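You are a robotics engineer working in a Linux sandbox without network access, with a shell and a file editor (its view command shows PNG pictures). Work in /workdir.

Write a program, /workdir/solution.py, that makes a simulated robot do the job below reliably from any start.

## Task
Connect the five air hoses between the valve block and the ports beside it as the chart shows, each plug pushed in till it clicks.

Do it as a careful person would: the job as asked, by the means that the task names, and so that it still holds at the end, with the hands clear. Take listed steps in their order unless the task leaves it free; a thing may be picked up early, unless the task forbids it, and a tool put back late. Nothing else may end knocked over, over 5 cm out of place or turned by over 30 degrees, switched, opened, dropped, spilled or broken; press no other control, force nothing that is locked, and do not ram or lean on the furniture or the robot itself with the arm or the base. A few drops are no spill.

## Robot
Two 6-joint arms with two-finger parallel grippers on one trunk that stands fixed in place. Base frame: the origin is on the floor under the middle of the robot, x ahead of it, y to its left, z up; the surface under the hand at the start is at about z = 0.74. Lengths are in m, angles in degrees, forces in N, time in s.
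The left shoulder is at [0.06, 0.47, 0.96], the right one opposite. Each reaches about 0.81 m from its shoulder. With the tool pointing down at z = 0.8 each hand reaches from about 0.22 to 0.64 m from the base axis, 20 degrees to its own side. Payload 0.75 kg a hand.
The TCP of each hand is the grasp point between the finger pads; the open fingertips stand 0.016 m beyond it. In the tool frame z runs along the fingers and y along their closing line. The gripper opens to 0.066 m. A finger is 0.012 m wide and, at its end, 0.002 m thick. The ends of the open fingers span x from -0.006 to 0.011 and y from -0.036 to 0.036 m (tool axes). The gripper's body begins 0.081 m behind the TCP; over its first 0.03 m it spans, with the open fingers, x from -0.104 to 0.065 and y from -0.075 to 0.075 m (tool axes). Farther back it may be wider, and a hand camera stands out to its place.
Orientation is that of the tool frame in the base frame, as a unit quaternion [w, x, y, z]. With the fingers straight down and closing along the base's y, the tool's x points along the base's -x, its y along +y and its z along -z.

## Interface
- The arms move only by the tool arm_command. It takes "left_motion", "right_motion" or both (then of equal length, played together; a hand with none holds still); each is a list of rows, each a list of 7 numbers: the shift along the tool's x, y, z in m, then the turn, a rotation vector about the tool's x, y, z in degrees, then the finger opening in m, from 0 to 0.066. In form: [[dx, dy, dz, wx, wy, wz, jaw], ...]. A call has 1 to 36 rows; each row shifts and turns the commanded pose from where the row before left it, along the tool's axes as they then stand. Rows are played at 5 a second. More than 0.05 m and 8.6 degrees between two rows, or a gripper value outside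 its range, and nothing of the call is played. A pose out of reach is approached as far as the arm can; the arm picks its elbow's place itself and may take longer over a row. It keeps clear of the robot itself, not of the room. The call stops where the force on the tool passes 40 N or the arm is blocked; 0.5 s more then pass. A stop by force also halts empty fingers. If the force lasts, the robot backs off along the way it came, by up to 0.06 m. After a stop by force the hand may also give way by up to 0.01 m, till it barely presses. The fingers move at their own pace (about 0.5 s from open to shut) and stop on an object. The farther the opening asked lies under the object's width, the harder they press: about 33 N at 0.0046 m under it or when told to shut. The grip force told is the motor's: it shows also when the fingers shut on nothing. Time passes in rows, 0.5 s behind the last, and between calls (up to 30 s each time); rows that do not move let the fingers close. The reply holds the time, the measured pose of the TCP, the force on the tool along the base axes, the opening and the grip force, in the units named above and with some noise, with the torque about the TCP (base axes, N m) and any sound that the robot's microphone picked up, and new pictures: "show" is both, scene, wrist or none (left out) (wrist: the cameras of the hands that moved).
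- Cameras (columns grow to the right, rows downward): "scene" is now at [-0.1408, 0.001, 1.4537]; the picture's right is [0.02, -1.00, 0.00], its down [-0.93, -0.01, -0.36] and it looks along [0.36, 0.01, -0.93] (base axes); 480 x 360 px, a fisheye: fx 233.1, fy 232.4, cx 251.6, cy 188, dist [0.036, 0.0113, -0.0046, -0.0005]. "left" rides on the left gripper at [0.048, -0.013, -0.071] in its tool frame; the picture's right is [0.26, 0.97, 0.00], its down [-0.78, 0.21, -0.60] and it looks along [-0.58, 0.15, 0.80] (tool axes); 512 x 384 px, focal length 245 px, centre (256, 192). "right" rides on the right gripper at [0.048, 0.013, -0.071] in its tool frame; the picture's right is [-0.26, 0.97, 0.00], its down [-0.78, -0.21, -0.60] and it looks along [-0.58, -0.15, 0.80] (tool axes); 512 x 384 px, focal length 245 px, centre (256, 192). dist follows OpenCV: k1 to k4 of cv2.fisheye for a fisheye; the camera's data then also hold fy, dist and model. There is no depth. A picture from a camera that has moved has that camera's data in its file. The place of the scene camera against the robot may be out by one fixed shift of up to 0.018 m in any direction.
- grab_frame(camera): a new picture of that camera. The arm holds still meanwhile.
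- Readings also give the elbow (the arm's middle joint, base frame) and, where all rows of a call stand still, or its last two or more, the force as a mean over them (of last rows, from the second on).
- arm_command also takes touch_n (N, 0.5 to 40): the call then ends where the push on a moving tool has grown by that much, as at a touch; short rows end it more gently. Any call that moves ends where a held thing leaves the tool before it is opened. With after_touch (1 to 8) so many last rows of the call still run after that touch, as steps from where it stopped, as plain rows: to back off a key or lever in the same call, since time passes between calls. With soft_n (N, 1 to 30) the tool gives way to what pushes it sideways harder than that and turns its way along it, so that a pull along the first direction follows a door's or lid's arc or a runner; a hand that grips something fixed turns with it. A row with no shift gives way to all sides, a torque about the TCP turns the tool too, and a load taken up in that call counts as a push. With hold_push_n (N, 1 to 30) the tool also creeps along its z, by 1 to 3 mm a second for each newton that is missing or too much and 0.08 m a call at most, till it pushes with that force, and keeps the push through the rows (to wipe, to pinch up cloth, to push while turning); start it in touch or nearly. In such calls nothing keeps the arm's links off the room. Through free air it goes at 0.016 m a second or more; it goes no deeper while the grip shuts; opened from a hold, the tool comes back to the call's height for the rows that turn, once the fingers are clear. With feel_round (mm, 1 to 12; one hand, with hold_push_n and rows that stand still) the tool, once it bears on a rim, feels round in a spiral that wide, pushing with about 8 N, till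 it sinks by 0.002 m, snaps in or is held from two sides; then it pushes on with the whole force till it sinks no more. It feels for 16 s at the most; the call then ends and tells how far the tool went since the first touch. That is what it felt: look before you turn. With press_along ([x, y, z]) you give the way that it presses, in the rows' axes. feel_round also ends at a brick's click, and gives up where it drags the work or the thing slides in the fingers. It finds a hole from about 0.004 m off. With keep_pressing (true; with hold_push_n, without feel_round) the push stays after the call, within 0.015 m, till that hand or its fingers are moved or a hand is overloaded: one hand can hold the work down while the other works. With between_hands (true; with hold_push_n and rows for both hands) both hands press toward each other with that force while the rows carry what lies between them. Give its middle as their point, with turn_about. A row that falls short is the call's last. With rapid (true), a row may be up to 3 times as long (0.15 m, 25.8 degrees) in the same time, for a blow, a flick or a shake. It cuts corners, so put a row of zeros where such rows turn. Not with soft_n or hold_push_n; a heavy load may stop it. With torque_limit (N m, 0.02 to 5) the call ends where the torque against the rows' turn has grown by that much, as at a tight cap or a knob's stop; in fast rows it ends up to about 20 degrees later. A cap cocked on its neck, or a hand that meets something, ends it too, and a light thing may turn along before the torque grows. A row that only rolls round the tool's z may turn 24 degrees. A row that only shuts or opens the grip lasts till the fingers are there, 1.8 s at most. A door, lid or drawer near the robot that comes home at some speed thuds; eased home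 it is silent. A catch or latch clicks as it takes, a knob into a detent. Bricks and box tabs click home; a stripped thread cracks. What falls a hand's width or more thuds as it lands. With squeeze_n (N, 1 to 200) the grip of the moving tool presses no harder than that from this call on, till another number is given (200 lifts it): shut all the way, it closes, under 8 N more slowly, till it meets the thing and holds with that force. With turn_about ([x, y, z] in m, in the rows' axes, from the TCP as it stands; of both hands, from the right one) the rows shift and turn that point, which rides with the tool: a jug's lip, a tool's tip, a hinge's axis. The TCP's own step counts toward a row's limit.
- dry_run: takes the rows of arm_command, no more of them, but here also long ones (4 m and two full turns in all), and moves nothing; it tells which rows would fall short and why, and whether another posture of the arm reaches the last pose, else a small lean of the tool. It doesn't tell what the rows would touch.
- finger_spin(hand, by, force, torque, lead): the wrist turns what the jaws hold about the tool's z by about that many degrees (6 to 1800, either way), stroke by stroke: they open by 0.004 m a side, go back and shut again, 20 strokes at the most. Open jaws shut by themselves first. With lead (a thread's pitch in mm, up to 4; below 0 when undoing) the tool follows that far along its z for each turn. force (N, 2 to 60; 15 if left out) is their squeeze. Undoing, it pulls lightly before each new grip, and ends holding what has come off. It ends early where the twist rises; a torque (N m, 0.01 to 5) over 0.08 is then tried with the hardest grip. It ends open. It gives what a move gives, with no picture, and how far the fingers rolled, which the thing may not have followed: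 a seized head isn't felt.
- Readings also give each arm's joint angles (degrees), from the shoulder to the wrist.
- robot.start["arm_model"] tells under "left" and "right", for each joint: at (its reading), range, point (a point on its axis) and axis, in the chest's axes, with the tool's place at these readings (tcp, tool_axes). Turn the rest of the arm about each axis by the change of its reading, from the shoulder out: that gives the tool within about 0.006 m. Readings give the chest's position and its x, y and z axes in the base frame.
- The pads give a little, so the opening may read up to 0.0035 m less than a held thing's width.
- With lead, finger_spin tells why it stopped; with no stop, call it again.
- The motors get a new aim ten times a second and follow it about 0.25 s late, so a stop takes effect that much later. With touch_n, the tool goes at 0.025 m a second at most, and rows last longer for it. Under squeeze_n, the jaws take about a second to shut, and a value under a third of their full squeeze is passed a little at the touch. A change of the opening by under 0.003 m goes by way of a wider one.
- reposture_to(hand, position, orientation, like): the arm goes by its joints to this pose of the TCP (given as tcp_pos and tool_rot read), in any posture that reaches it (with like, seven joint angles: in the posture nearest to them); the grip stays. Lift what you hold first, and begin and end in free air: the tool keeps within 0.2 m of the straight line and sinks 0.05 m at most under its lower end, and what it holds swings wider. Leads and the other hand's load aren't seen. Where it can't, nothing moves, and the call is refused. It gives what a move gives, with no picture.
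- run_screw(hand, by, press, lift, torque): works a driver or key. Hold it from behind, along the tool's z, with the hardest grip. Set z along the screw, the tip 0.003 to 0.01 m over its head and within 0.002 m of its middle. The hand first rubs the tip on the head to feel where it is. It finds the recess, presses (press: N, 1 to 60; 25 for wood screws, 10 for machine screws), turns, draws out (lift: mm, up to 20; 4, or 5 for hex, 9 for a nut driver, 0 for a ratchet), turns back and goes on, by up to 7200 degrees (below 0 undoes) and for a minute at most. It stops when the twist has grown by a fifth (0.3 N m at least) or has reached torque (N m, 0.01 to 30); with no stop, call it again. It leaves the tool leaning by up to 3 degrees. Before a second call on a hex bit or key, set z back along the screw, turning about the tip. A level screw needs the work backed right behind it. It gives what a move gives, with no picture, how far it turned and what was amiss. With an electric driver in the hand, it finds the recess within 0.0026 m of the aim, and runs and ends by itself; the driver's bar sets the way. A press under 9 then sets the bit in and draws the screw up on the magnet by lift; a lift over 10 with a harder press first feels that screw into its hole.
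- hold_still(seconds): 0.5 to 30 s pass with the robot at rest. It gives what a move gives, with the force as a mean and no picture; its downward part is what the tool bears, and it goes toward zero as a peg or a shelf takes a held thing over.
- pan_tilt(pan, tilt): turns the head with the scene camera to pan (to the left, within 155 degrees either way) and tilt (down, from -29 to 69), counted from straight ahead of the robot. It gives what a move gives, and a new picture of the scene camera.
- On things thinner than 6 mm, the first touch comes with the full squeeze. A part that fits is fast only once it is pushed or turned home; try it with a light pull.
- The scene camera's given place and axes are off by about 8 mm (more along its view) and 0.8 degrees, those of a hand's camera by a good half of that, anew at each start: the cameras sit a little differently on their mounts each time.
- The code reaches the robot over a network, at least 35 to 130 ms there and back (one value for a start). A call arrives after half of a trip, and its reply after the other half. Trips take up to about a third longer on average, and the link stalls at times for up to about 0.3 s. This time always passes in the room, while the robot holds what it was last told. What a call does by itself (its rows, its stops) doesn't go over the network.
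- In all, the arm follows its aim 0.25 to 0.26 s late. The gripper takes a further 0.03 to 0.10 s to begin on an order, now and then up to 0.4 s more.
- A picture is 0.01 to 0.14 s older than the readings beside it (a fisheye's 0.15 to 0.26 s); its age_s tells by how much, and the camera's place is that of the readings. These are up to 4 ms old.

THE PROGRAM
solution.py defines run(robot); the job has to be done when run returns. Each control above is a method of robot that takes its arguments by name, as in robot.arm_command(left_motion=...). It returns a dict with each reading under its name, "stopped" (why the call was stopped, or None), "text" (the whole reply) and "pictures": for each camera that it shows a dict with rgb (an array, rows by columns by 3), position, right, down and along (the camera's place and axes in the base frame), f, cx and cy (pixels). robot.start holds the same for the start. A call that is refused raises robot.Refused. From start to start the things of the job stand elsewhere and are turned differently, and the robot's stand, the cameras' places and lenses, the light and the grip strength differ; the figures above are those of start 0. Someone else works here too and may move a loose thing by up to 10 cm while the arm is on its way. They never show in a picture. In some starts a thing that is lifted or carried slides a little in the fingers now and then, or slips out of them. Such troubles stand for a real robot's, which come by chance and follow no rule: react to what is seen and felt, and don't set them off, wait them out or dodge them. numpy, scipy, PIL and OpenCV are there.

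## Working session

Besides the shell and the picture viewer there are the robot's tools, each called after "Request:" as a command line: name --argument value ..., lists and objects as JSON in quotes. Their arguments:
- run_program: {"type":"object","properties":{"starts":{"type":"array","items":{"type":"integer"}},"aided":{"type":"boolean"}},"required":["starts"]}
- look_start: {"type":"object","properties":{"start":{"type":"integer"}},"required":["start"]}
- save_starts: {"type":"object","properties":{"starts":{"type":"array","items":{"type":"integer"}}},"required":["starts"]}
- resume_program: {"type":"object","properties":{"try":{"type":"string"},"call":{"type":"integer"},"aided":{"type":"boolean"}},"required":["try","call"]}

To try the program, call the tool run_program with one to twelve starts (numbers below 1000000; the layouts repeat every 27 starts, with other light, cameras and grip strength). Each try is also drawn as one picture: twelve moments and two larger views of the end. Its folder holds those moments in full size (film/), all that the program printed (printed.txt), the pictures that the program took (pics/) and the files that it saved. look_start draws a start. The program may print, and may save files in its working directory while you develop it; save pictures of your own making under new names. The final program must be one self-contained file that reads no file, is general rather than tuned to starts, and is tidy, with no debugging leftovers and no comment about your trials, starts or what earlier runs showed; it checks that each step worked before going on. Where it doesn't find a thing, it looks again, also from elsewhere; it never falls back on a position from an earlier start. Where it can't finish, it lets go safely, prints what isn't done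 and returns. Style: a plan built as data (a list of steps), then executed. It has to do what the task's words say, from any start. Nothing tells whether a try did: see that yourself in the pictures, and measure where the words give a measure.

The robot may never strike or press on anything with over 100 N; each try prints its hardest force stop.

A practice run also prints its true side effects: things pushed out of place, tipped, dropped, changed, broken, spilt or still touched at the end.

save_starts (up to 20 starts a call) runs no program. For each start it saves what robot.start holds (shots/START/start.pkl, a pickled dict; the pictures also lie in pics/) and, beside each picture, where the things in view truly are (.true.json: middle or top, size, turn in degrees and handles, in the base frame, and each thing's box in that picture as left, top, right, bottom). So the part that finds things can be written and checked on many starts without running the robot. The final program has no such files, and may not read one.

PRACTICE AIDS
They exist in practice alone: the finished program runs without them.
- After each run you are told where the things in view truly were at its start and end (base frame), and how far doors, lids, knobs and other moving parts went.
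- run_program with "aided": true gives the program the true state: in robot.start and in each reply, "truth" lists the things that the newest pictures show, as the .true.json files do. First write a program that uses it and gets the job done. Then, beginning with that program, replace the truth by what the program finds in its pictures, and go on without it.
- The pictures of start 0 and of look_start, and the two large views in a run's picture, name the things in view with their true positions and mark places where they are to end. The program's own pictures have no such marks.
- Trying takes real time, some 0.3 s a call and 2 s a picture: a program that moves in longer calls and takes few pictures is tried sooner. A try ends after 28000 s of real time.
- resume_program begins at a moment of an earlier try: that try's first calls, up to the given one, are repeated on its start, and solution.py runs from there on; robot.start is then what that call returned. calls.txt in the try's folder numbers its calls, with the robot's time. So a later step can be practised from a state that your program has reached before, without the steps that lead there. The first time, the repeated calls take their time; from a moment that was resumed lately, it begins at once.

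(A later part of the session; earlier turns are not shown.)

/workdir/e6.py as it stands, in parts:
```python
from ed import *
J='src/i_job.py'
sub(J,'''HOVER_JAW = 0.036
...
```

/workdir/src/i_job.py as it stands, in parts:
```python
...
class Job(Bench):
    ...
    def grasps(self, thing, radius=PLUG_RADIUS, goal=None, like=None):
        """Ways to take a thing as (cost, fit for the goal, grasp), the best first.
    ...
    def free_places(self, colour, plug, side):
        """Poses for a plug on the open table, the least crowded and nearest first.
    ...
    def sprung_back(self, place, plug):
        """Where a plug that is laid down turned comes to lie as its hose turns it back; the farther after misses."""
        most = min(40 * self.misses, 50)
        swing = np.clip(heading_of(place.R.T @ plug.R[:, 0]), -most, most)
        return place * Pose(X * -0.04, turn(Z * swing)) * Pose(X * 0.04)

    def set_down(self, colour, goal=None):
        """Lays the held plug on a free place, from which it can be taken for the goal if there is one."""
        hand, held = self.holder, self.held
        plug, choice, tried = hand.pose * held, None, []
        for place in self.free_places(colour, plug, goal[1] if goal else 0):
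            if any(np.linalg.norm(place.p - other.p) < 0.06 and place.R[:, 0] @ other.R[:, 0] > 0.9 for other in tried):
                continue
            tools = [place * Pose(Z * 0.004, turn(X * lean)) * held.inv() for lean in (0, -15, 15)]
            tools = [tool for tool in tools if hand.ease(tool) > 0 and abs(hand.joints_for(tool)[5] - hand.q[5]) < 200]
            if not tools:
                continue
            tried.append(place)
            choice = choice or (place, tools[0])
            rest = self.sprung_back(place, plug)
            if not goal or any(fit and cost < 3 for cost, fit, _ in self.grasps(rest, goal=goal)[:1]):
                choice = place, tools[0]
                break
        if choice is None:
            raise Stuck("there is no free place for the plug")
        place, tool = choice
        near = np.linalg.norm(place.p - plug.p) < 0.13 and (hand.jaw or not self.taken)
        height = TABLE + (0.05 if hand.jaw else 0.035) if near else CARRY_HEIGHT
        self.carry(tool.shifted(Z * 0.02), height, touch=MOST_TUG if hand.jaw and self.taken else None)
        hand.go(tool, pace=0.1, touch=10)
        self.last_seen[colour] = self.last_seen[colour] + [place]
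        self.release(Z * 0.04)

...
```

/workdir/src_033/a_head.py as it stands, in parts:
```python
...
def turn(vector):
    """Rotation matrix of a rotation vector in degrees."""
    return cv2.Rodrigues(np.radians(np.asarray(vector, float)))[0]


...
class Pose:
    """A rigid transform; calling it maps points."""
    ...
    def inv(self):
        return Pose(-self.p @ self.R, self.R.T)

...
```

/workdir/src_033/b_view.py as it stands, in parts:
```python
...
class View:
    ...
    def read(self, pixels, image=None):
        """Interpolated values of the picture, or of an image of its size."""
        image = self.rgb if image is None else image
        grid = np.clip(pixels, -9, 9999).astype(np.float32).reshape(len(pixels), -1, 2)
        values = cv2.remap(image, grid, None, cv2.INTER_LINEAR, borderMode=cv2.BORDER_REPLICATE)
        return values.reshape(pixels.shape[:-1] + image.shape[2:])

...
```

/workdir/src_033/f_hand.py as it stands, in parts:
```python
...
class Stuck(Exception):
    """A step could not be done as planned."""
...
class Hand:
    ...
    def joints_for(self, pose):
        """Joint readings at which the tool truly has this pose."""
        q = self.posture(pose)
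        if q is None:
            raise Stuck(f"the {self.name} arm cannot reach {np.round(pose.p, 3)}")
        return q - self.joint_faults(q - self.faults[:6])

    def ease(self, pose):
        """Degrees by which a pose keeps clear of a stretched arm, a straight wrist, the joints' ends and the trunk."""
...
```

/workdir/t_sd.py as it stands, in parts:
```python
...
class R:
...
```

```bash
cd /workdir && python - <<'E'
p='src/i_job.py'; s=open(p).read()
a=s.index("        plug, choice, tried = hand.pose * held, None, []"); b=s.index("        near = np.linalg.norm(place.p - plug.p) < 0.13")
s=s[:a]+'''        plug, options = hand.pose * held, []
        for place in self.free_places(colour, plug, goal[1] if goal else 0):
            if any(np.linalg.norm(place.p - other.p) < 0.06 and place.R[:, 0] @ other.R[:, 0] > 0.9
                   for _, other, _ in options):
                continue
            tools = [place * Pose(Z * 0.004, turn(X * lean)) * held.inv() for lean in (0, -15, 15)]
            tools = [tool for tool in tools if hand.ease(tool) > 0 and abs(hand.joints_for(tool)[5] - hand.q[5]) < 200]
            if tools:
                onward = self.grasps(self.sprung_back(place, plug), goal=goal)[:1] if goal else []
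                options.append((min([cost for cost, fit, _ in onward if fit], default=np.inf), place, tools[0]))
                if not goal or options[-1][0] < 3:
                    break
        if not options:
            raise Stuck("there is no free place for the plug")
        _, place, tool = min(options, key=lambda option: option[0])
'''+s[b:]
open(p,'w').write(s)
E
python t_sd.py
```

```text
377 right <-145 37 h139> <-148 100 h139><-148 100 h139> 3s <-148 100 h139><-148 100 h139> 2s <-148 100 h139><-148 100 h139> 2s
391 right <-167 -29 h173> <-172 -20 h128><-172 -20 h128> 6s <-172 -20 h128><-181 -30 h148> 6s <-172 -20 h83><-204 -30 h133> 16s
407 left <-170 2 h176> <-184 0 h131><-184 0 h131> 7s <-184 0 h131><-193 -11 h151> 7s <-208 -60 h176><-208 -60 h176> 19s
425 left <-175 7 h174> <-184 0 h129><-184 0 h129> 8s <-184 0 h129><-193 -10 h149> 8s <-160 80 h44><-191 92 h94> 22s
443 left <-156 12 h171> <-184 20 h126><-184 20 h126> 10s <-184 20 h126><-194 10 h146> 10s <-172 20 h81><-205 11 h131> 25s
461 left <-154 16 h171> <-184 20 h126><-184 20 h126> 7s <-184 20 h126><-194 10 h146> 8s <-220 -40 h171><-220 -40 h171> 16s
478 right <-153 17 h163> <-184 20 h118><-184 20 h118> 7s <-184 20 h118><-195 12 h138> 9s <-172 20 h73><-206 15 h123> 18s
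493 right <-157 17 h161> <-184 20 h116><-184 20 h116> 7s <-184 20 h116><-195 12 h136> 7s <-172 20 h71><-206 17 h121> 17s
720 left <-195 32 h174> <-196 40 h129><-196 40 h129> 8s <-208 -20 h129><-217 -30 h149> 12s <-208 -80 h174><-208 -80 h174> 23s
736 right <-198 36 h149> <-196 -20 h149><-196 -20 h149> 3s <-196 -20 h149><-196 -20 h149> 3s <-196 -20 h149><-196 -20 h149> 3s
774 right <-209 -17 h-180> <-208 -20 h135><-208 -20 h135> 6s <-208 -20 h135><-216 -31 h155> 6s <-208 -20 h90><-239 -34 h140> 13s
790 left <-220 -23 h-167> <-220 0 h148><-220 0 h148> 6s <-220 -80 h-167><-220 -80 h-167> 27s <-220 -80 h-167><-220 -80 h-167> 29s
806 left <-223 -31 h-104> <-184 -20 h-59><-184 -20 h-59> 11s <-184 -20 h-59><-197 -25 h-79> 12s <-160 80 h-14><-182 54 h-64> 36s
```

```bash
cd /workdir && cp -r src src_034 && cat src/*.py > solution.py && cp solution.py final_034.py && python -m py_compile solution.py && awk 'length>120' solution.py | wc -l && (python -m pyflakes solution.py 2>&1 | head) ; grep -n "open(\|pickle\|truth" solution.py; head -30 solution.py
```

```text
0
python3.13: No module named pyflakes
"""Connects five air hoses between the valve block and the ports beside it."""
from contextlib import suppress
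from functools import cache
from itertools import product

import cv2
import numpy as np
from PIL import Image, ImageDraw, ImageFont
from scipy import ndimage as ndi
from scipy.optimize import least_squares, linear_sum_assignment
from scipy.spatial.transform import Rotation

X, Y, Z = np.eye(3)
TABLE = 0.74


# ---------------------------------------------------------------- geometry

def unit(v):
    v = np.asarray(v, float)
    return v / (np.linalg.norm(v, axis=-1, keepdims=True) + 1e-12)


def turn(vector):
    """Rotation matrix of a rotation vector in degrees."""
    return cv2.Rodrigues(np.radians(np.asarray(vector, float)))[0]


def turn_of(matrix):
    """Rotation vector, in degrees, of a rotation matrix."""
```

Request:
run_program --starts '[200,201,202,203,204,205,206,207,208,209,210,211]' --aided false

```text
start 200: the program ran to its end; ended at 1224 s after 551 calls; force stops 0; side effects: none; picture: runs/034_start200/film.png
truly, at the start (base frame, m): blue air hose middle [0.456, 0.044, 0.743]; blue hose plug middle [0.469, 0.276, 0.748], turned 176.0 degrees; blue hose plug middle [0.44, -0.188, 0.748], turned 171.0 degrees; white air hose middle [0.45, -0.181, 0.744]; white hose plug middle [0.411, 0.047, 0.748], turned -178.0 degrees; red air hose middle [0.434, -0.062, 0.745]; red hose plug middle [0.498, 0.157, 0.748], turned 180.0 degrees; red hose plug middle [0.34, -0.275, 0.748], turned 158.0 degrees; green air hose middle [0.374, -0.211, 0.743]; green hose plug middle [0.338, 0.019, 0.748], turned -173.0 degrees; green hose plug middle [0.41, -0.441, 0.748], turned -172.0 degrees; yellow air hose middle [0.374, -0.079, 0.743]; yellow hose plug middle [0.338, 0.15, 0.748], turned -168.0 degrees; yellow hose plug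 middle [0.431, -0.304, 0.748], turned -165.0 degrees
truly, at the end (base frame, m): blue air hose middle [0.438, 0.089, 0.763]; blue hose plug middle [0.499, 0.195, 0.785], turned 90.0 degrees; blue hose plug middle [0.499, -0.025, 0.785], turned -86.0 degrees; white air hose middle [0.4, -0.122, 0.759]; white hose plug middle [0.499, 0.02, 0.785], turned 89.0 degrees; red air hose middle [0.389, 0.0, 0.762]; red hose plug middle [0.499, 0.105, 0.785], turned 90.0 degrees; red hose plug middle [0.499, -0.07, 0.785], turned -90.0 degrees; green air hose middle [0.385, -0.225, 0.758]; green hose plug middle [0.499, -0.31, 0.785], turned -90.0 degrees; yellow air hose middle [0.394, -0.245, 0.762]; yellow hose plug middle [0.499, -0.115, 0.785], turned 90.0 degrees; yellow hose plug middle [0.499, -0.375, 0.785], turned -90.0 degrees; red-banded pack middle [0.307, -0.624, 0.765], turned 0.0 degrees; blue-banded pack middle [0.392, -0.624, 0.765], turned 0.0 degrees; five-cup stack middle [0.52, 0.58, 0.773], turned -115.0 degrees
  trouble: the left arm was stopped in row 6 (left hand): the held thing left the tool; the commanded pose is now the measured one
  trouble: another hose lies between the fingers
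white hose: joins 1 and SUCK
blue hose: joins 2 and FOLD
red hose: joins 3 and BACK
yellow hose: joins 4 and EJECT
green hose: joins 5 and BLOW

start 201: the program ran to its end; ended at 1197 s after 540 calls; force stops 0; side effects: none; picture: runs/034_start201/film.png
truly, at the start (base frame, m): blue air hose middle [0.468, -0.008, 0.744]; blue hose plug middle [0.512, 0.22, 0.748], turned 170.0 degrees; blue hose plug middle [0.4, -0.23, 0.748], turned 158.0 degrees; white air hose middle [0.454, -0.204, 0.744]; white hose plug middle [0.486, 0.027, 0.748], turned 171.0 degrees; white hose plug middle [0.426, -0.435, 0.748], turned 175.0 degrees; red air hose middle [0.469, -0.126, 0.743]; red hose plug middle [0.471, 0.106, 0.748], turned 176.0 degrees; red hose plug middle [0.49, -0.357, 0.748], turned -172.0 degrees; green air hose middle [0.316, -0.2, 0.743]; green hose plug middle [0.337, 0.032, 0.748], turned 175.0 degrees; green hose plug middle [0.296, -0.432, 0.748], turned 175.0 degrees; yellow air hose middle [0.294, -0.052, 0.743]; yellow hose plug middle [0.307, 0.18, 0.748], turned 177.0 degrees; yellow hose plug middle [0.281, -0.285, 0.748], turned 177.0 degrees; blue-banded pack middle [0.392, -0.674, 0.765], turned 0.0 degrees
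truly, at the end (base frame, m): blue air hose middle [0.401, 0.026, 0.761]; blue hose plug middle [0.499, 0.145, 0.785], turned 90.0 degrees; white air hose middle [0.396, -0.168, 0.757]; white hose plug middle [0.499, -0.03, 0.785], turned 90.0 degrees; white hose plug middle [0.499, -0.295, 0.785], turned -90.0 degrees; red air hose middle [0.395, -0.063, 0.76]; red hose plug middle [0.499, 0.055, 0.785], turned 90.0 degrees; green air hose middle [0.388, -0.271, 0.761]; green hose plug middle [0.499, -0.36, 0.785], turned -90.0 degrees; yellow air hose middle [0.393, -0.294, 0.762]; yellow hose plug middle [0.499, -0.425, 0.785], turned -90.0 degrees; five-cup stack middle [0.52, 0.53, 0.773], turned -115.0 degrees; red-banded pack middle [0.307, -0.674, 0.765], turned 0.0 degrees; blue-banded pack middle [0.392, -0.674, 0.765], turned 0.0 degrees; stiff clear sleeve middle [0.64, 0.495, 0.819], turned -90.0 degrees; yellow-banded pack middle [0.477, -0.674, 0.765], turned 0.0 degrees
white hose: joins 1 and SUCK
blue hose: joins 2 and FOLD
red hose: joins 3 and BACK
yellow hose: joins 4 and EJECT
green hose: joins 5 and BLOW

start 202: the program ran to its end; ended at 1533 s after 644 calls; force stops 0; side effects: none; picture: runs/034_start202/film.png
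truly, at the start (base frame, m): blue air hose middle [0.489, -0.082, 0.743]; blue hose plug middle [0.485, 0.151, 0.748], turned -178.0 degrees; blue hose plug middle [0.493, -0.315, 0.748], turned -179.0 degrees; white air hose middle [0.409, 0.027, 0.743]; white hose plug middle [0.417, 0.258, 0.748], turned -180.0 degrees; white hose plug middle [0.359, -0.197, 0.748], turned 157.0 degrees; red air hose middle [0.369, 0.006, 0.743]; red hose plug middle [0.359, 0.239, 0.748], turned -178.0 degrees; red hose plug middle [0.377, -0.227, 0.748], turned -177.0 degrees; green air hose middle [0.427, -0.177, 0.743]; green hose plug middle [0.466, 0.052, 0.748], turned 175.0 degrees; green hose plug middle [0.372, -0.404, 0.748], turned 166.0 degrees; yellow air hose middle [0.284, 0.028, 0.743]; yellow hose plug middle [0.278, 0.261, 0.748], turned -179.0 degrees; yellow hose plug middle [0.289, -0.205, 0.748], turned -179.0 degrees; air line chart middle [0.741, -0.144, 0.923], turned -71.0 degrees
truly, at the end (base frame, m): blue air hose middle [0.388, 0.133, 0.76]; blue hose plug middle [0.499, 0.245, 0.785], turned 90.0 degrees; blue hose plug middle [0.499, 0.025, 0.785], turned -90.0 degrees; white air hose middle [0.409, -0.076, 0.764]; white hose plug middle [0.499, 0.07, 0.785], turned 90.0 degrees; red air hose middle [0.395, 0.034, 0.761]; red hose plug middle [0.499, 0.155, 0.785], turned 90.0 degrees; red hose plug middle [0.499, -0.02, 0.785], turned -90.0 degrees; green air hose middle [0.408, -0.148, 0.764]; green hose plug middle [0.499, -0.26, 0.785], turned -90.0 degrees; yellow air hose middle [0.394, -0.194, 0.762]; yellow hose plug middle [0.499, -0.065, 0.785], turned 89.0 degrees; yellow hose plug middle [0.499, -0.325, 0.785], turned -91.0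 degrees; red-banded pack middle [0.307, -0.574, 0.765], turned 0.0 degrees; blue-banded pack middle [0.392, -0.575, 0.765], turned 0.0 degrees; yellow-banded pack middle [0.477, -0.574, 0.765], turned 0.0 degrees
  trouble: the right arm was stopped in row 2 (right hand): the held thing left the tool; the commanded pose is now the measured one
  trouble: the right arm was stopped in row 2 (right hand): the held thing left the tool; the commanded pose is now the measured one
white hose: joins 1 and SUCK
blue hose: joins 2 and FOLD
red hose: joins 3 and BACK
yellow hose: joins 4 and EJECT
green hose: joins 5 and BLOW

start 203: the program ran to its end; ended at 1046 s after 491 calls; force stops 0; side effects: none; picture: runs/034_start203/film.png
truly, at the start (base frame, m): blue air hose middle [0.476, 0.072, 0.743]; blue hose plug middle [0.48, 0.304, 0.748], turned 179.0 degrees; blue hose plug middle [0.471, -0.161, 0.748], turned 179.0 degrees; white air hose middle [0.377, -0.048, 0.743]; white hose plug middle [0.392, 0.185, 0.748], turned 177.0 degrees; white hose plug middle [0.363, -0.281, 0.748], turned 177.0 degrees; red air hose middle [0.438, -0.067, 0.743]; red hose plug middle [0.465, 0.164, 0.748], turned 172.0 degrees; red hose plug middle [0.408, -0.298, 0.748], turned 172.0 degrees; green air hose middle [0.314, -0.065, 0.743]; green hose plug middle [0.34, 0.167, 0.748], turned 174.0 degrees; green hose plug middle [0.288, -0.297, 0.748], turned 174.0 degrees; yellow air hose middle [0.311, 0.088, 0.743]; yellow hose plug middle [0.345, 0.318, 0.748], turned 172.0 degrees; yellow hose plug middle [0.277, -0.143, 0.748], turned 172.0 degrees; red-banded pack middle [0.307, -0.524, 0.765], turned 0.0 degrees
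truly, at the end (base frame, m): blue air hose middle [0.388, 0.183, 0.76]; blue hose plug middle [0.499, 0.295, 0.785], turned 90.0 degrees; blue hose plug middle [0.499, 0.075, 0.785], turned -90.0 degrees; white air hose middle [0.396, -0.013, 0.759]; white hose plug middle [0.499, 0.12, 0.785], turned 90.0 degrees; red air hose middle [0.383, 0.112, 0.761]; red hose plug middle [0.499, 0.205, 0.785], turned 90.0 degrees; red hose plug middle [0.499, 0.03, 0.785], turned -89.0 degrees; green air hose middle [0.388, -0.121, 0.76]; green hose plug middle [0.499, -0.06, 0.785], turned 90.0 degrees; yellow air hose middle [0.393, -0.142, 0.761]; yellow hose plug middle [0.499, -0.015, 0.784], turned 90.0 degrees; yellow hose plug middle [0.499, -0.275, 0.785], turned -90.0 degrees; red-banded pack middle [0.307, -0.524, 0.765], turned 0.0 degrees; blue-banded pack middle [0.392, -0.524, 0.765], turned 0.0 degrees; yellow-banded pack middle [0.477, -0.524, 0.765], turned 0.0 degrees
white hose: joins 1 and SUCK
blue hose: joins 2 and FOLD
red hose: joins 3 and BACK
yellow hose: joins 4 and EJECT
green hose: joins 5 and BLOW

start 204: the program ran to its end; ended at 1328 s after 599 calls; force stops 0; side effects: none; picture: runs/034_start204/film.png
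truly, at the start (base frame, m): blue air hose middle [0.454, 0.042, 0.743]; blue hose plug middle [0.445, 0.268, 0.748], turned 166.0 degrees; blue hose plug middle [0.473, -0.185, 0.748], turned 173.0 degrees; white air hose middle [0.443, -0.049, 0.744]; white hose plug middle [0.481, 0.18, 0.748], turned 168.0 degrees; white hose plug middle [0.422, -0.281, 0.748], turned 172.0 degrees; red air hose middle [0.368, 0.066, 0.743]; red hose plug middle [0.386, 0.299, 0.748], turned 175.0 degrees; red hose plug middle [0.349, -0.166, 0.748], turned 175.0 degrees; green air hose middle [0.382, -0.044, 0.743]; green hose plug middle [0.389, 0.189, 0.748], turned 178.0 degrees; green hose plug middle [0.375, -0.277, 0.748], turned 178.0 degrees; yellow air hose middle [0.321, 0.098, 0.743]; yellow hose plug middle [0.346, 0.329, 0.748], turned 174.0 degrees; yellow hose plug middle [0.296, -0.134, 0.748], turned 174.0 degrees
truly, at the end (base frame, m): blue air hose middle [0.393, 0.119, 0.76]; blue hose plug middle [0.499, 0.245, 0.785], turned 90.0 degrees; blue hose plug middle [0.499, 0.025, 0.785], turned -90.0 degrees; white air hose middle [0.395, -0.07, 0.764]; white hose plug middle [0.499, 0.07, 0.785], turned 89.0 degrees; red air hose middle [0.457, -0.003, 0.779]; red hose plug middle [0.499, 0.154, 0.785], turned -88.0 degrees; red hose plug middle [0.499, -0.02, 0.785], turned -90.0 degrees; green air hose middle [0.387, -0.179, 0.762]; green hose plug middle [0.499, -0.109, 0.785], turned 88.0 degrees; yellow air hose middle [0.394, -0.194, 0.762]; yellow hose plug middle [0.499, -0.065, 0.785], turned 90.0 degrees; yellow hose plug middle [0.499, -0.325, 0.785], turned -90.0 degrees; red-banded pack middle [0.307, -0.574, 0.765], turned 0.0 degrees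; blue-banded pack middle [0.392, -0.574, 0.765], turned 0.0 degrees; yellow-banded pack middle [0.477, -0.574, 0.765], turned 0.0 degrees
  trouble: the white plug is no longer where it was seen
  trouble: the right arm was stopped in row 3 (right hand): the held thing left the tool; the commanded pose is now the measured one
  trouble: the right arm was stopped in row 5 (right hand): the held thing left the tool; the commanded pose is now the measured one
white hose: joins 1 and SUCK
blue hose: joins 2 and FOLD
red hose: joins 3 and BACK
yellow hose: joins 4 and EJECT
green hose: joins 5 and BLOW

start 205: the program ran to its end; ended at 1003 s after 477 calls; force stops 0; side effects: none; picture: runs/034_start205/film.png
truly, at the start (base frame, m): blue air hose middle [0.477, 0.029, 0.745]; blue hose plug middle [0.491, 0.261, 0.748], turned 176.0 degrees; blue hose plug middle [0.474, -0.205, 0.748], turned 179.0 degrees; white air hose middle [0.434, -0.061, 0.743]; white hose plug middle [0.462, 0.163, 0.748], turned 156.0 degrees; white hose plug middle [0.453, -0.291, 0.748], turned 179.0 degrees; red air hose middle [0.359, 0.085, 0.743]; red hose plug middle [0.34, 0.318, 0.748], turned -175.0 degrees; red hose plug middle [0.378, -0.147, 0.748], turned -175.0 degrees; green air hose middle [0.343, -0.033, 0.743]; green hose plug middle [0.319, 0.199, 0.748], turned -174.0 degrees; green hose plug middle [0.368, -0.264, 0.748], turned -174.0 degrees; yellow air hose middle [0.282, 0.076, 0.743]; yellow hose plug middle [0.299, 0.308, 0.748], turned 176.0 degrees; yellow hose plug middle [0.264, -0.157, 0.748], turned 176.0 degrees
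truly, at the end (base frame, m): blue air hose middle [0.388, 0.187, 0.765]; blue hose plug middle [0.499, 0.075, 0.785], turned -90.0 degrees; white air hose middle [0.396, -0.013, 0.759]; white hose plug middle [0.499, 0.12, 0.785], turned 90.0 degrees; red air hose middle [0.383, 0.105, 0.763]; red hose plug middle [0.499, 0.205, 0.785], turned 90.0 degrees; red hose plug middle [0.499, 0.03, 0.785], turned -90.0 degrees; green air hose middle [0.388, -0.12, 0.761]; green hose plug middle [0.499, -0.06, 0.785], turned 90.0 degrees; yellow air hose middle [0.393, -0.143, 0.762]; yellow hose plug middle [0.499, -0.015, 0.785], turned 90.0 degrees; red-banded pack middle [0.307, -0.524, 0.765], turned 0.0 degrees; blue-banded pack middle [0.392, -0.524, 0.765], turned 0.0 degrees; yellow-banded pack middle [0.477, -0.524, 0.765], turned 0.0 degrees; green-banded pack middle [0.562, -0.524, 0.765], turned 0.0 degrees; five-cup stack middle [0.52, 0.68, 0.773], turned -115.0 degrees
white hose: joins 1 and SUCK
blue hose: joins 2 and FOLD
red hose: joins 3 and BACK
yellow hose: joins 4 and EJECT
green hose: joins 5 and BLOW

start 206: the program ran to its end; ended at 1190 s after 542 calls; force stops 0; side effects: none; picture: runs/034_start206/film.png
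truly, at the start (base frame, m): blue air hose middle [0.492, 0.17, 0.743]; blue hose plug middle [0.504, 0.403, 0.748], turned 176.0 degrees; blue hose plug middle [0.491, -0.063, 0.748], turned -178.0 degrees; white air hose middle [0.475, -0.043, 0.744]; white hose plug middle [0.501, 0.188, 0.748], turned 175.0 degrees; white hose plug middle [0.453, -0.275, 0.748], turned 175.0 degrees; red air hose middle [0.433, 0.06, 0.743]; red hose plug middle [0.465, 0.286, 0.748], turned -179.0 degrees; red hose plug middle [0.335, -0.147, 0.748], turned 146.0 degrees; green air hose middle [0.361, 0.1, 0.743]; green hose plug middle [0.384, 0.332, 0.748], turned 176.0 degrees; green hose plug middle [0.31, -0.125, 0.748], turned 159.0 degrees; yellow air hose middle [0.274, 0.183, 0.743]; yellow hose plug middle [0.265, 0.416, 0.748], turned -178.0 degrees; yellow hose plug middle [0.283, -0.05, 0.748], turned -178.0 degrees; air line chart middle [0.7, 0.156, 0.923], turned -83.0 degrees
truly, at the end (base frame, m): blue air hose middle [0.392, 0.221, 0.759]; blue hose plug middle [0.499, 0.125, 0.785], turned -90.0 degrees; white air hose middle [0.395, 0.044, 0.76]; white hose plug middle [0.499, 0.17, 0.785], turned 90.0 degrees; white hose plug middle [0.499, -0.095, 0.785], turned -89.0 degrees; red air hose middle [0.385, 0.154, 0.763]; red hose plug middle [0.499, 0.08, 0.785], turned -89.0 degrees; green air hose middle [0.443, -0.078, 0.768]; green hose plug middle [0.499, -0.01, 0.785], turned 23.0 degrees; yellow air hose middle [0.394, -0.095, 0.76]; yellow hose plug middle [0.499, 0.035, 0.785], turned 90.0 degrees; red-banded pack middle [0.307, -0.474, 0.765], turned 0.0 degrees; blue-banded pack middle [0.392, -0.474, 0.765], turned 0.0 degrees; yellow-banded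 pack middle [0.477, -0.474, 0.765], turned 0.0 degrees; green-banded pack middle [0.562, -0.474, 0.765], turned 0.0 degrees; order carton left bottom flap middle [0.335, -0.71, 0.749], turned to 0.0 degrees (shut 90.0, open 0.0)
truly, parts that move: order carton left bottom flap turns from 90 (shut) to 0 (open) degrees: 0 at the start, 0 to 0 on the way, 0 at the end; order carton front bottom flap turns from 90 (shut) to 0 (open) degrees: 0 at the start, 0 to 0 on the way, 0 at the end
  trouble: the blue plug is no longer where it was seen
white hose: joins 1 and SUCK
blue hose: joins 2 and FOLD
red hose: joins 3 and BACK
yellow hose: joins 4 and EJECT
green hose: joins 5 and BLOW

start 207: the program ran to its end; ended at 1252 s after 559 calls; force stops 0; side effects: none; picture: runs/034_start207/film.png
truly, at the start (base frame, m): blue air hose middle [0.465, -0.098, 0.743]; blue hose plug middle [0.456, 0.135, 0.748], turned -178.0 degrees; blue hose plug middle [0.474, -0.331, 0.748], turned -178.0 degrees; white air hose middle [0.5, -0.023, 0.743]; white hose plug middle [0.503, 0.21, 0.748], turned 179.0 degrees; white hose plug middle [0.497, -0.256, 0.748], turned 179.0 degrees; red air hose middle [0.37, 0.01, 0.743]; red hose plug middle [0.375, 0.243, 0.748], turned 179.0 degrees; red hose plug middle [0.363, -0.223, 0.748], turned 179.0 degrees; green air hose middle [0.312, -0.106, 0.743]; green hose plug middle [0.315, 0.127, 0.748], turned 179.0 degrees; green hose plug middle [0.309, -0.339, 0.748], turned 179.0 degrees; yellow air hose middle [0.296, 0.02, 0.743]; yellow hose plug middle [0.314, 0.252, 0.748], turned 175.0 degrees; yellow hose plug middle [0.277, -0.212, 0.748], turned 175.0 degrees; air line chart middle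 [0.732, 0.012, 0.923], turned -87.0 degrees
truly, at the end (base frame, m): blue air hose middle [0.391, 0.112, 0.764]; blue hose plug middle [0.499, 0.025, 0.785], turned -90.0 degrees; white air hose middle [0.396, -0.063, 0.759]; white hose plug middle [0.499, 0.07, 0.785], turned 90.0 degrees; red air hose middle [0.382, 0.057, 0.765]; red hose plug middle [0.499, 0.155, 0.785], turned -86.0 degrees; red hose plug middle [0.499, -0.02, 0.785], turned -60.0 degrees; green air hose middle [0.388, -0.173, 0.76]; green hose plug middle [0.499, -0.11, 0.785], turned 89.0 degrees; green hose plug middle [0.499, -0.26, 0.785], turned -90.0 degrees; yellow air hose middle [0.393, -0.195, 0.762]; yellow hose plug middle [0.499, -0.065, 0.785], turned 90.0 degrees; yellow hose plug middle [0.499, -0.325, 0.785], turned -90.0 degrees; red-banded pack middle [0.307, -0.574, 0.765], turned 0.0 degrees; blue-banded pack middle [0.392, -0.574, 0.765], turned 0.0 degrees; yellow-banded pack middle [0.477, -0.574, 0.765], turned 0.0 degrees
  trouble: the left arm was stopped in row 4 (left hand): the held thing left the tool; the commanded pose is now the measured one
  trouble: the hose is caught
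  trouble: something is in the fingers' way
white hose: joins 1 and SUCK
blue hose: joins 2 and FOLD
red hose: joins 3 and BACK
yellow hose: joins 4 and EJECT
green hose: joins 5 and BLOW

start 208: the program ran to its end; ended at 1221 s after 535 calls; force stops 0; side effects: none; picture: runs/034_start208/film.png
truly, at the start (base frame, m): blue air hose middle [0.467, 0.042, 0.743]; blue hose plug middle [0.464, 0.275, 0.748], turned -179.0 degrees; blue hose plug middle [0.47, -0.191, 0.748], turned -179.0 degrees; white air hose middle [0.418, -0.155, 0.743]; white hose plug middle [0.476, 0.071, 0.748], turned 166.0 degrees; white hose plug middle [0.359, -0.38, 0.748], turned 165.0 degrees; red air hose middle [0.364, 0.028, 0.743]; red hose plug middle [0.386, 0.26, 0.748], turned 175.0 degrees; red hose plug middle [0.34, -0.204, 0.748], turned 174.0 degrees; green air hose middle [0.305, -0.079, 0.744]; green hose plug middle [0.356, 0.145, 0.748], turned 155.0 degrees; green hose plug middle [0.291, -0.31, 0.748], turned 175.0 degrees; yellow air hose middle [0.309, 0.028, 0.743]; yellow hose plug middle [0.334, 0.259, 0.748], turned 172.0 degrees; yellow hose plug middle [0.305, -0.205, 0.748], turned -180.0 degrees; air line chart middle [0.708, 0.104, 0.923], turned -89.0 degrees
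truly, at the end (base frame, m): blue air hose middle [0.395, 0.131, 0.761]; blue hose plug middle [0.499, 0.025, 0.785], turned -90.0 degrees; white air hose middle [0.396, -0.061, 0.76]; white hose plug middle [0.499, 0.07, 0.785], turned 90.0 degrees; red air hose middle [0.421, 0.042, 0.76]; red hose plug middle [0.499, 0.155, 0.785], turned -90.0 degrees; red hose plug middle [0.499, -0.02, 0.785], turned -90.0 degrees; green air hose middle [0.38, -0.182, 0.762]; green hose plug middle [0.499, -0.11, 0.785], turned 91.0 degrees; yellow air hose middle [0.393, -0.196, 0.764]; yellow hose plug middle [0.499, -0.065, 0.785], turned 90.0 degrees; yellow hose plug middle [0.499, -0.325, 0.785], turned -90.0 degrees; red-banded pack middle [0.307, -0.574, 0.765], turned 0.0 degrees; blue-banded pack middle [0.392, -0.574, 0.765], turned 0.0 degrees; yellow-banded pack middle [0.477, -0.574, 0.765], turned 0.0 degrees; green-banded pack middle [0.562, -0.574, 0.765], turned 0.0 degrees
  trouble: the blue plug is no longer where it was seen
  trouble: the left arm was stopped in row 8 (left hand): the held thing left the tool; the commanded pose is now the measured one
  trouble: another hose lies between the fingers
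white hose: joins 1 and SUCK
blue hose: joins 2 and FOLD
red hose: joins 3 and BACK
yellow hose: joins 4 and EJECT
green hose: joins 5 and BLOW

start 209: the program ran to its end; ended at 1079 s after 489 calls; force stops 0; side effects: none; picture: runs/034_start209/film.png
truly, at the start (base frame, m): blue air hose middle [0.447, -0.015, 0.743]; blue hose plug middle [0.404, 0.213, 0.748], turned -169.0 degrees; blue hose plug middle [0.492, -0.243, 0.748], turned -176.0 degrees; white air hose middle [0.434, -0.18, 0.744]; white hose plug middle [0.498, 0.042, 0.748], turned 160.0 degrees; white hose plug middle [0.391, -0.409, 0.748], turned 166.0 degrees; red air hose middle [0.413, -0.125, 0.744]; red hose plug middle [0.398, 0.108, 0.748], turned -176.0 degrees; red hose plug middle [0.431, -0.357, 0.748], turned -173.0 degrees; green air hose middle [0.321, -0.158, 0.744]; green hose plug middle [0.317, 0.075, 0.748], turned -178.0 degrees; green hose plug middle [0.323, -0.391, 0.748], turned -179.0 degrees; yellow air hose middle [0.309, -0.072, 0.743]; yellow hose plug middle [0.352, 0.157, 0.748], turned 169.0 degrees; yellow hose plug middle [0.267, -0.301, 0.748], turned 169.0 degrees; air line chart middle [0.732, -0.1, 0.923], turned -99.0 degrees
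truly, at the end (base frame, m): blue air hose middle [0.387, 0.033, 0.761]; blue hose plug middle [0.499, 0.145, 0.785], turned 90.0 degrees; white air hose middle [0.395, -0.16, 0.76]; white hose plug middle [0.499, -0.03, 0.785], turned 90.0 degrees; white hose plug middle [0.499, -0.295, 0.785], turned -90.0 degrees; red air hose middle [0.386, -0.048, 0.761]; red hose plug middle [0.499, 0.055, 0.785], turned 90.0 degrees; green air hose middle [0.383, -0.276, 0.76]; green hose plug middle [0.499, -0.36, 0.785], turned -90.0 degrees; yellow air hose middle [0.393, -0.296, 0.765]; yellow hose plug middle [0.499, -0.425, 0.785], turned -90.0 degrees; red-banded pack middle [0.307, -0.674, 0.765], turned 0.0 degrees; blue-banded pack middle [0.392, -0.674, 0.765], turned 0.0 degrees; stiff clear sleeve middle [0.64, 0.495, 0.819], turned -90.0 degrees; yellow-banded pack middle [0.477, -0.674, 0.765], turned 0.0 degrees; green-banded pack middle [0.562, -0.674, 0.765], turned 0.0 degrees
  trouble: the right arm was stopped in row 3 (right hand): the held thing left the tool; the commanded pose is now the measured one
white hose: joins 1 and SUCK
blue hose: joins 2 and FOLD
red hose: joins 3 and BACK
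yellow hose: joins 4 and EJECT
green hose: joins 5 and BLOW

start 210: the program ran to its end; ended at 1087 s after 490 calls; force stops 0; side effects: none; picture: runs/034_start210/film.png
truly, at the start (base frame, m): blue air hose middle [0.474, 0.039, 0.743]; blue hose plug middle [0.471, 0.272, 0.748], turned 180.0 degrees; blue hose plug middle [0.494, -0.193, 0.748], turned -172.0 degrees; white air hose middle [0.451, -0.077, 0.743]; white hose plug middle [0.425, 0.155, 0.748], turned -173.0 degrees; white hose plug middle [0.478, -0.308, 0.748], turned -174.0 degrees; red air hose middle [0.359, 0.024, 0.744]; red hose plug middle [0.362, 0.256, 0.748], turned 178.0 degrees; red hose plug middle [0.316, -0.201, 0.748], turned 153.0 degrees; green air hose middle [0.348, -0.079, 0.743]; green hose plug middle [0.329, 0.153, 0.748], turned -175.0 degrees; green hose plug middle [0.368, -0.311, 0.748], turned -176.0 degrees; yellow air hose middle [0.308, 0.07, 0.743]; yellow hose plug middle [0.309, 0.303, 0.748], turned 180.0 degrees; yellow hose plug middle [0.306, -0.163, 0.748], turned 178.0 degrees
truly, at the end (base frame, m): blue air hose middle [0.388, 0.131, 0.76]; blue hose plug middle [0.499, 0.245, 0.785], turned 90.0 degrees; blue hose plug middle [0.499, 0.025, 0.785], turned -89.0 degrees; white air hose middle [0.394, -0.069, 0.762]; white hose plug middle [0.499, 0.07, 0.785], turned 91.0 degrees; red air hose middle [0.451, 0.058, 0.758]; red hose plug middle [0.499, 0.155, 0.785], turned 90.0 degrees; red hose plug middle [0.499, -0.02, 0.785], turned -90.0 degrees; green air hose middle [0.387, -0.171, 0.761]; green hose plug middle [0.499, -0.11, 0.785], turned 90.0 degrees; yellow air hose middle [0.393, -0.194, 0.762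]; yellow hose plug middle [0.499, -0.065, 0.785], turned 89.0 degrees; yellow hose plug middle [0.499, -0.325, 0.785], turned -90.0 degrees; red-banded pack middle [0.307, -0.574, 0.765], turned 0.0 degrees; blue-banded pack middle [0.392, -0.574, 0.765], turned 0.0 degrees; yellow-banded pack middle [0.477, -0.574, 0.765], turned 0.0 degrees
white hose: joins 1 and SUCK
blue hose: joins 2 and FOLD
red hose: joins 3 and BACK
yellow hose: joins 4 and EJECT
green hose: joins 5 and BLOW

start 211: the program ran to its end; ended at 1282 s after 554 calls; force stops 0; side effects: none; picture: runs/034_start211/film.png
truly, at the start (base frame, m): blue air hose middle [0.455, -0.076, 0.743]; blue hose plug middle [0.467, 0.153, 0.748], turned 165.0 degrees; blue hose plug middle [0.466, -0.307, 0.748], turned 179.0 degrees; white air hose middle [0.445, -0.153, 0.744]; white hose plug middle [0.496, 0.074, 0.748], turned 168.0 degrees; white hose plug middle [0.402, -0.382, 0.748], turned 168.0 degrees; red air hose middle [0.478, 0.041, 0.743]; red hose plug middle [0.473, 0.274, 0.748], turned -179.0 degrees; red hose plug middle [0.483, -0.192, 0.748], turned 179.0 degrees; green air hose middle [0.417, -0.026, 0.743]; green hose plug middle [0.417, 0.207, 0.748], turned -180.0 degrees; green hose plug middle [0.399, -0.257, 0.748], turned 169.0 degrees; yellow air hose middle [0.283, 0.054, 0.743]; yellow hose plug middle [0.276, 0.287, 0.748], turned -178.0 degrees; yellow hose plug middle [0.29, -0.179, 0.748], turned -178.0 degrees
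truly, at the end (base frame, m): blue air hose middle [0.391, 0.133, 0.759]; blue hose plug middle [0.499, 0.025, 0.785], turned -90.0 degrees; white air hose middle [0.395, -0.063, 0.763]; white hose plug middle [0.499, 0.07, 0.785], turned 90.0 degrees; red air hose middle [0.426, 0.037, 0.764]; red hose plug middle [0.499, 0.155, 0.785], turned -90.0 degrees; red hose plug middle [0.499, -0.02, 0.785], turned -90.0 degrees; green air hose middle [0.383, -0.199, 0.76]; green hose plug middle [0.499, -0.11, 0.785], turned 90.0 degrees; green hose plug middle [0.499, -0.26, 0.785], turned -90.0 degrees; yellow air hose middle [0.393, -0.196, 0.766]; yellow hose plug middle [0.499, -0.065, 0.785], turned 90.0 degrees; yellow hose plug middle [0.499, -0.325, 0.785], turned -90.0 degrees; red-banded pack middle [0.307, -0.574, 0.765], turned 0.0 degrees; blue-banded pack middle [0.392, -0.574, 0.765], turned 0.0 degrees; yellow-banded pack middle [0.477, -0.574, 0.765], turned 0.0 degrees
  trouble: the fingers do not hold the thing
white hose: joins 1 and SUCK
blue hose: joins 2 and FOLD
red hose: joins 3 and BACK
yellow hose: joins 4 and EJECT
green hose: joins 5 and BLOW
```

```bash
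cd /workdir && cat t_sheet.py && ls runs/034_start200/pics | tail -26 && python t_sheet.py 034_start204 -12: 380
```

```text
import sys,glob,cv2,numpy as np,os
d,spec=sys.argv[1:3]; W=int(sys.argv[3]) if len(sys.argv)>3 else 256
F={int(os.path.basename(f).split('_')[0]):f for f in sorted(glob.glob(f'runs/{d}/pics/*.png')) if 'scene' not in f}
K=sorted(F); ids=[]
for s in spec.split(','):
    if ':' in s:
        a,b,*c=map(int,s.split(':')); ids+=[k for k in K if a<=k<=b][::c[0] if c else 1]
    else: ids.append(min(K,key=lambda k:abs(k-int(s))))
n=1800//W; ims=[]
for k in ids:
    im=cv2.resize(cv2.imread(F[k])[::-1,::-1],(W,W*3//4),interpolation=cv2.INTER_AREA); cv2.putText(im,os.path.basename(F[k])[:-4],(3,14),0,.5,(0,255,255),1); ims.append(im)
ims+=[0*ims[0]]*(-len(ims)%n)
cv2.imwrite('v/a.png',np.vstack([np.hstack(ims[i:i+n]) for i in range(0,len(ims),n)])); print(K[-1],len(K),len(ids))
591_right.json
591_right.png
593_left.json
593_left.png
594_left.json
594_left.png
595_left.json
595_left.png
597_right.json
597_right.png
599_right.json
599_right.png
600_right.json
600_right.png
601_right.json
601_right.png
602_right.json
602_right.png
603_right.json
603_right.png
604_right.json
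604_right.png
605_right.json
605_right.png
606_right.json
606_right.pngTraceback (most recent call last):
  File "/workdir/t_sheet.py", line 7, in <module>
    a,b,*c=map(int,s.split(':')); ids+=[k for k in K if a<=k<=b][::c[0] if c else 1]
    ^^^^^^
ValueError: invalid literal for int() with base 10: ''
```

```bash
cd /workdir && cat > t_last.py <<'E'
import sys,glob,cv2,numpy as np,os
rows=[]
for d in sys.argv[2:]:
    F=sorted([f for f in glob.glob(f'runs/{d}/pics/*.png') if 'scene' not in f],key=lambda f:int(os.path.basename(f).split('_')[0]))[-12:]
    ims=[]
    for f in F:
        im=cv2.imread(f); s=1 if 'left' in f else -1
        cx=256-s*15
        im=im[100:320,cx-75:cx+75].copy(); cv2.putText(im,d[9:]+' '+os.path.basename(f)[:5],(2,12),0,.42,(0,255,255),1); ims.append(im)
    rows.append(np.hstack(ims))
cv2.imwrite(f'v/{sys.argv[1]}.png',np.vstack(rows))
E
python t_last.py a 034_start200 034_start201 034_start202 034_start203
```

```text
(no output)
```

View /workdir/v/a.png

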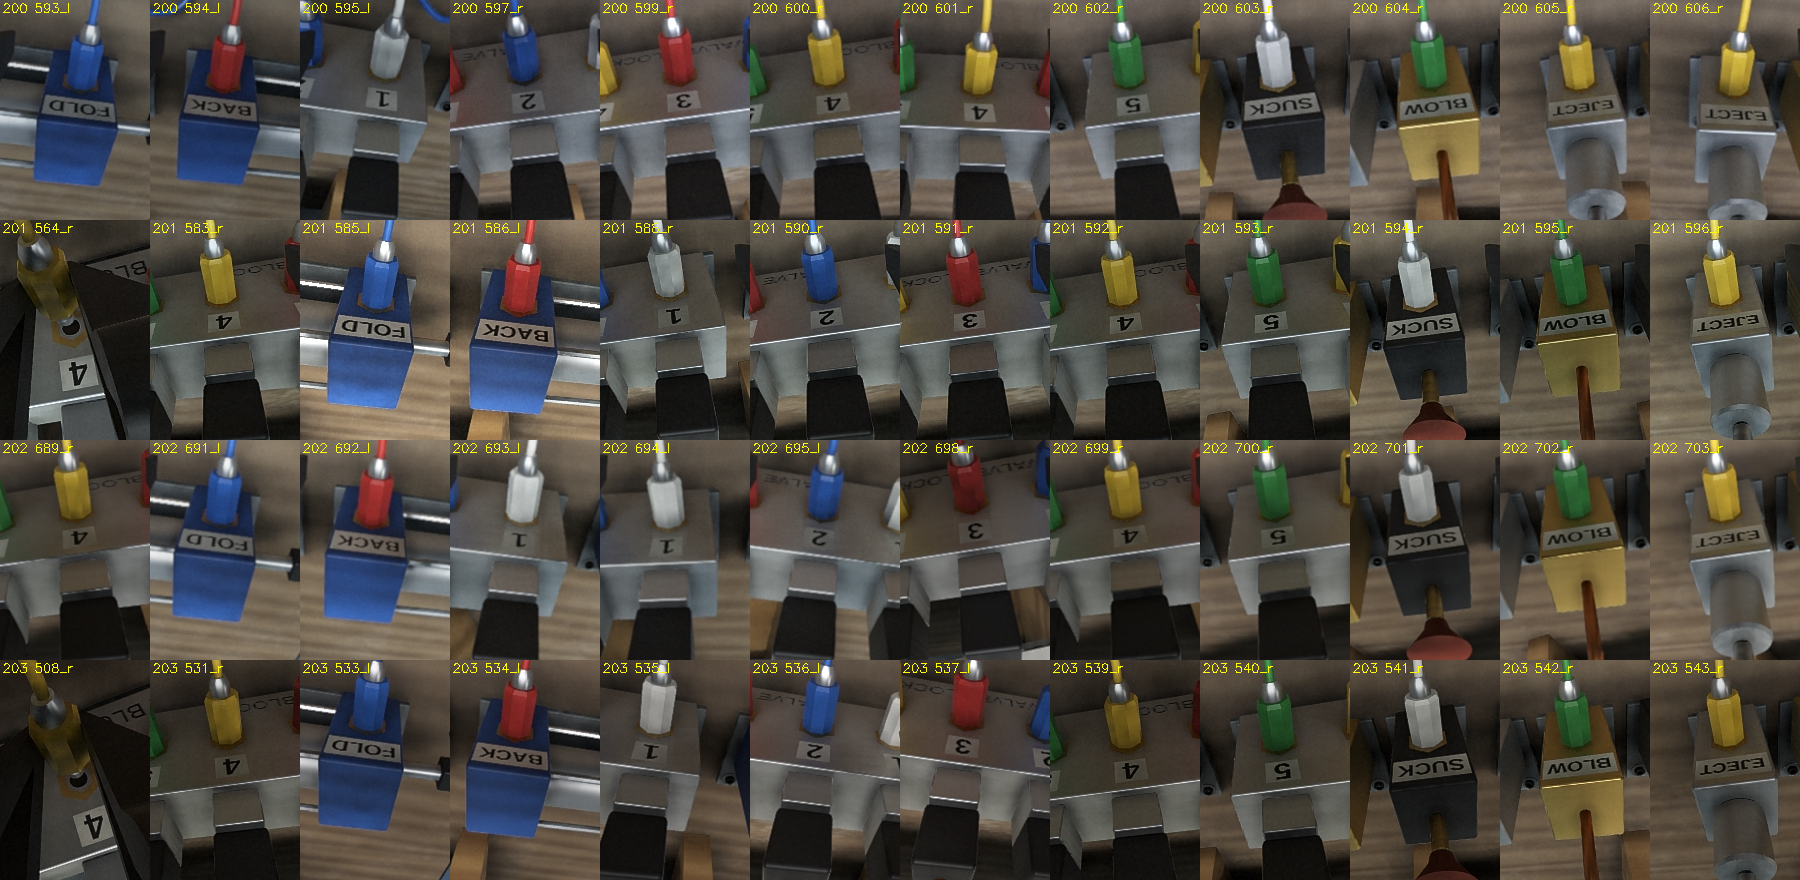

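```bash
cd /workdir && python t_last.py a 034_start204 034_start205 034_start206 034_start207 && python t_last.py b 034_start208 034_start209 034_start210 034_start211; head -5 runs/034_start200/calls.txt | cut -c1-200; grep -il "thud\|pop" runs/034_*/calls.txt runs/034_*/printed.txt
```

```text
1 0.8 s reposture_to
2 3.4 s arm_command
3 4.6 s arm_command
4 5.8 s arm_command
5 7.2 s reposture_to
```

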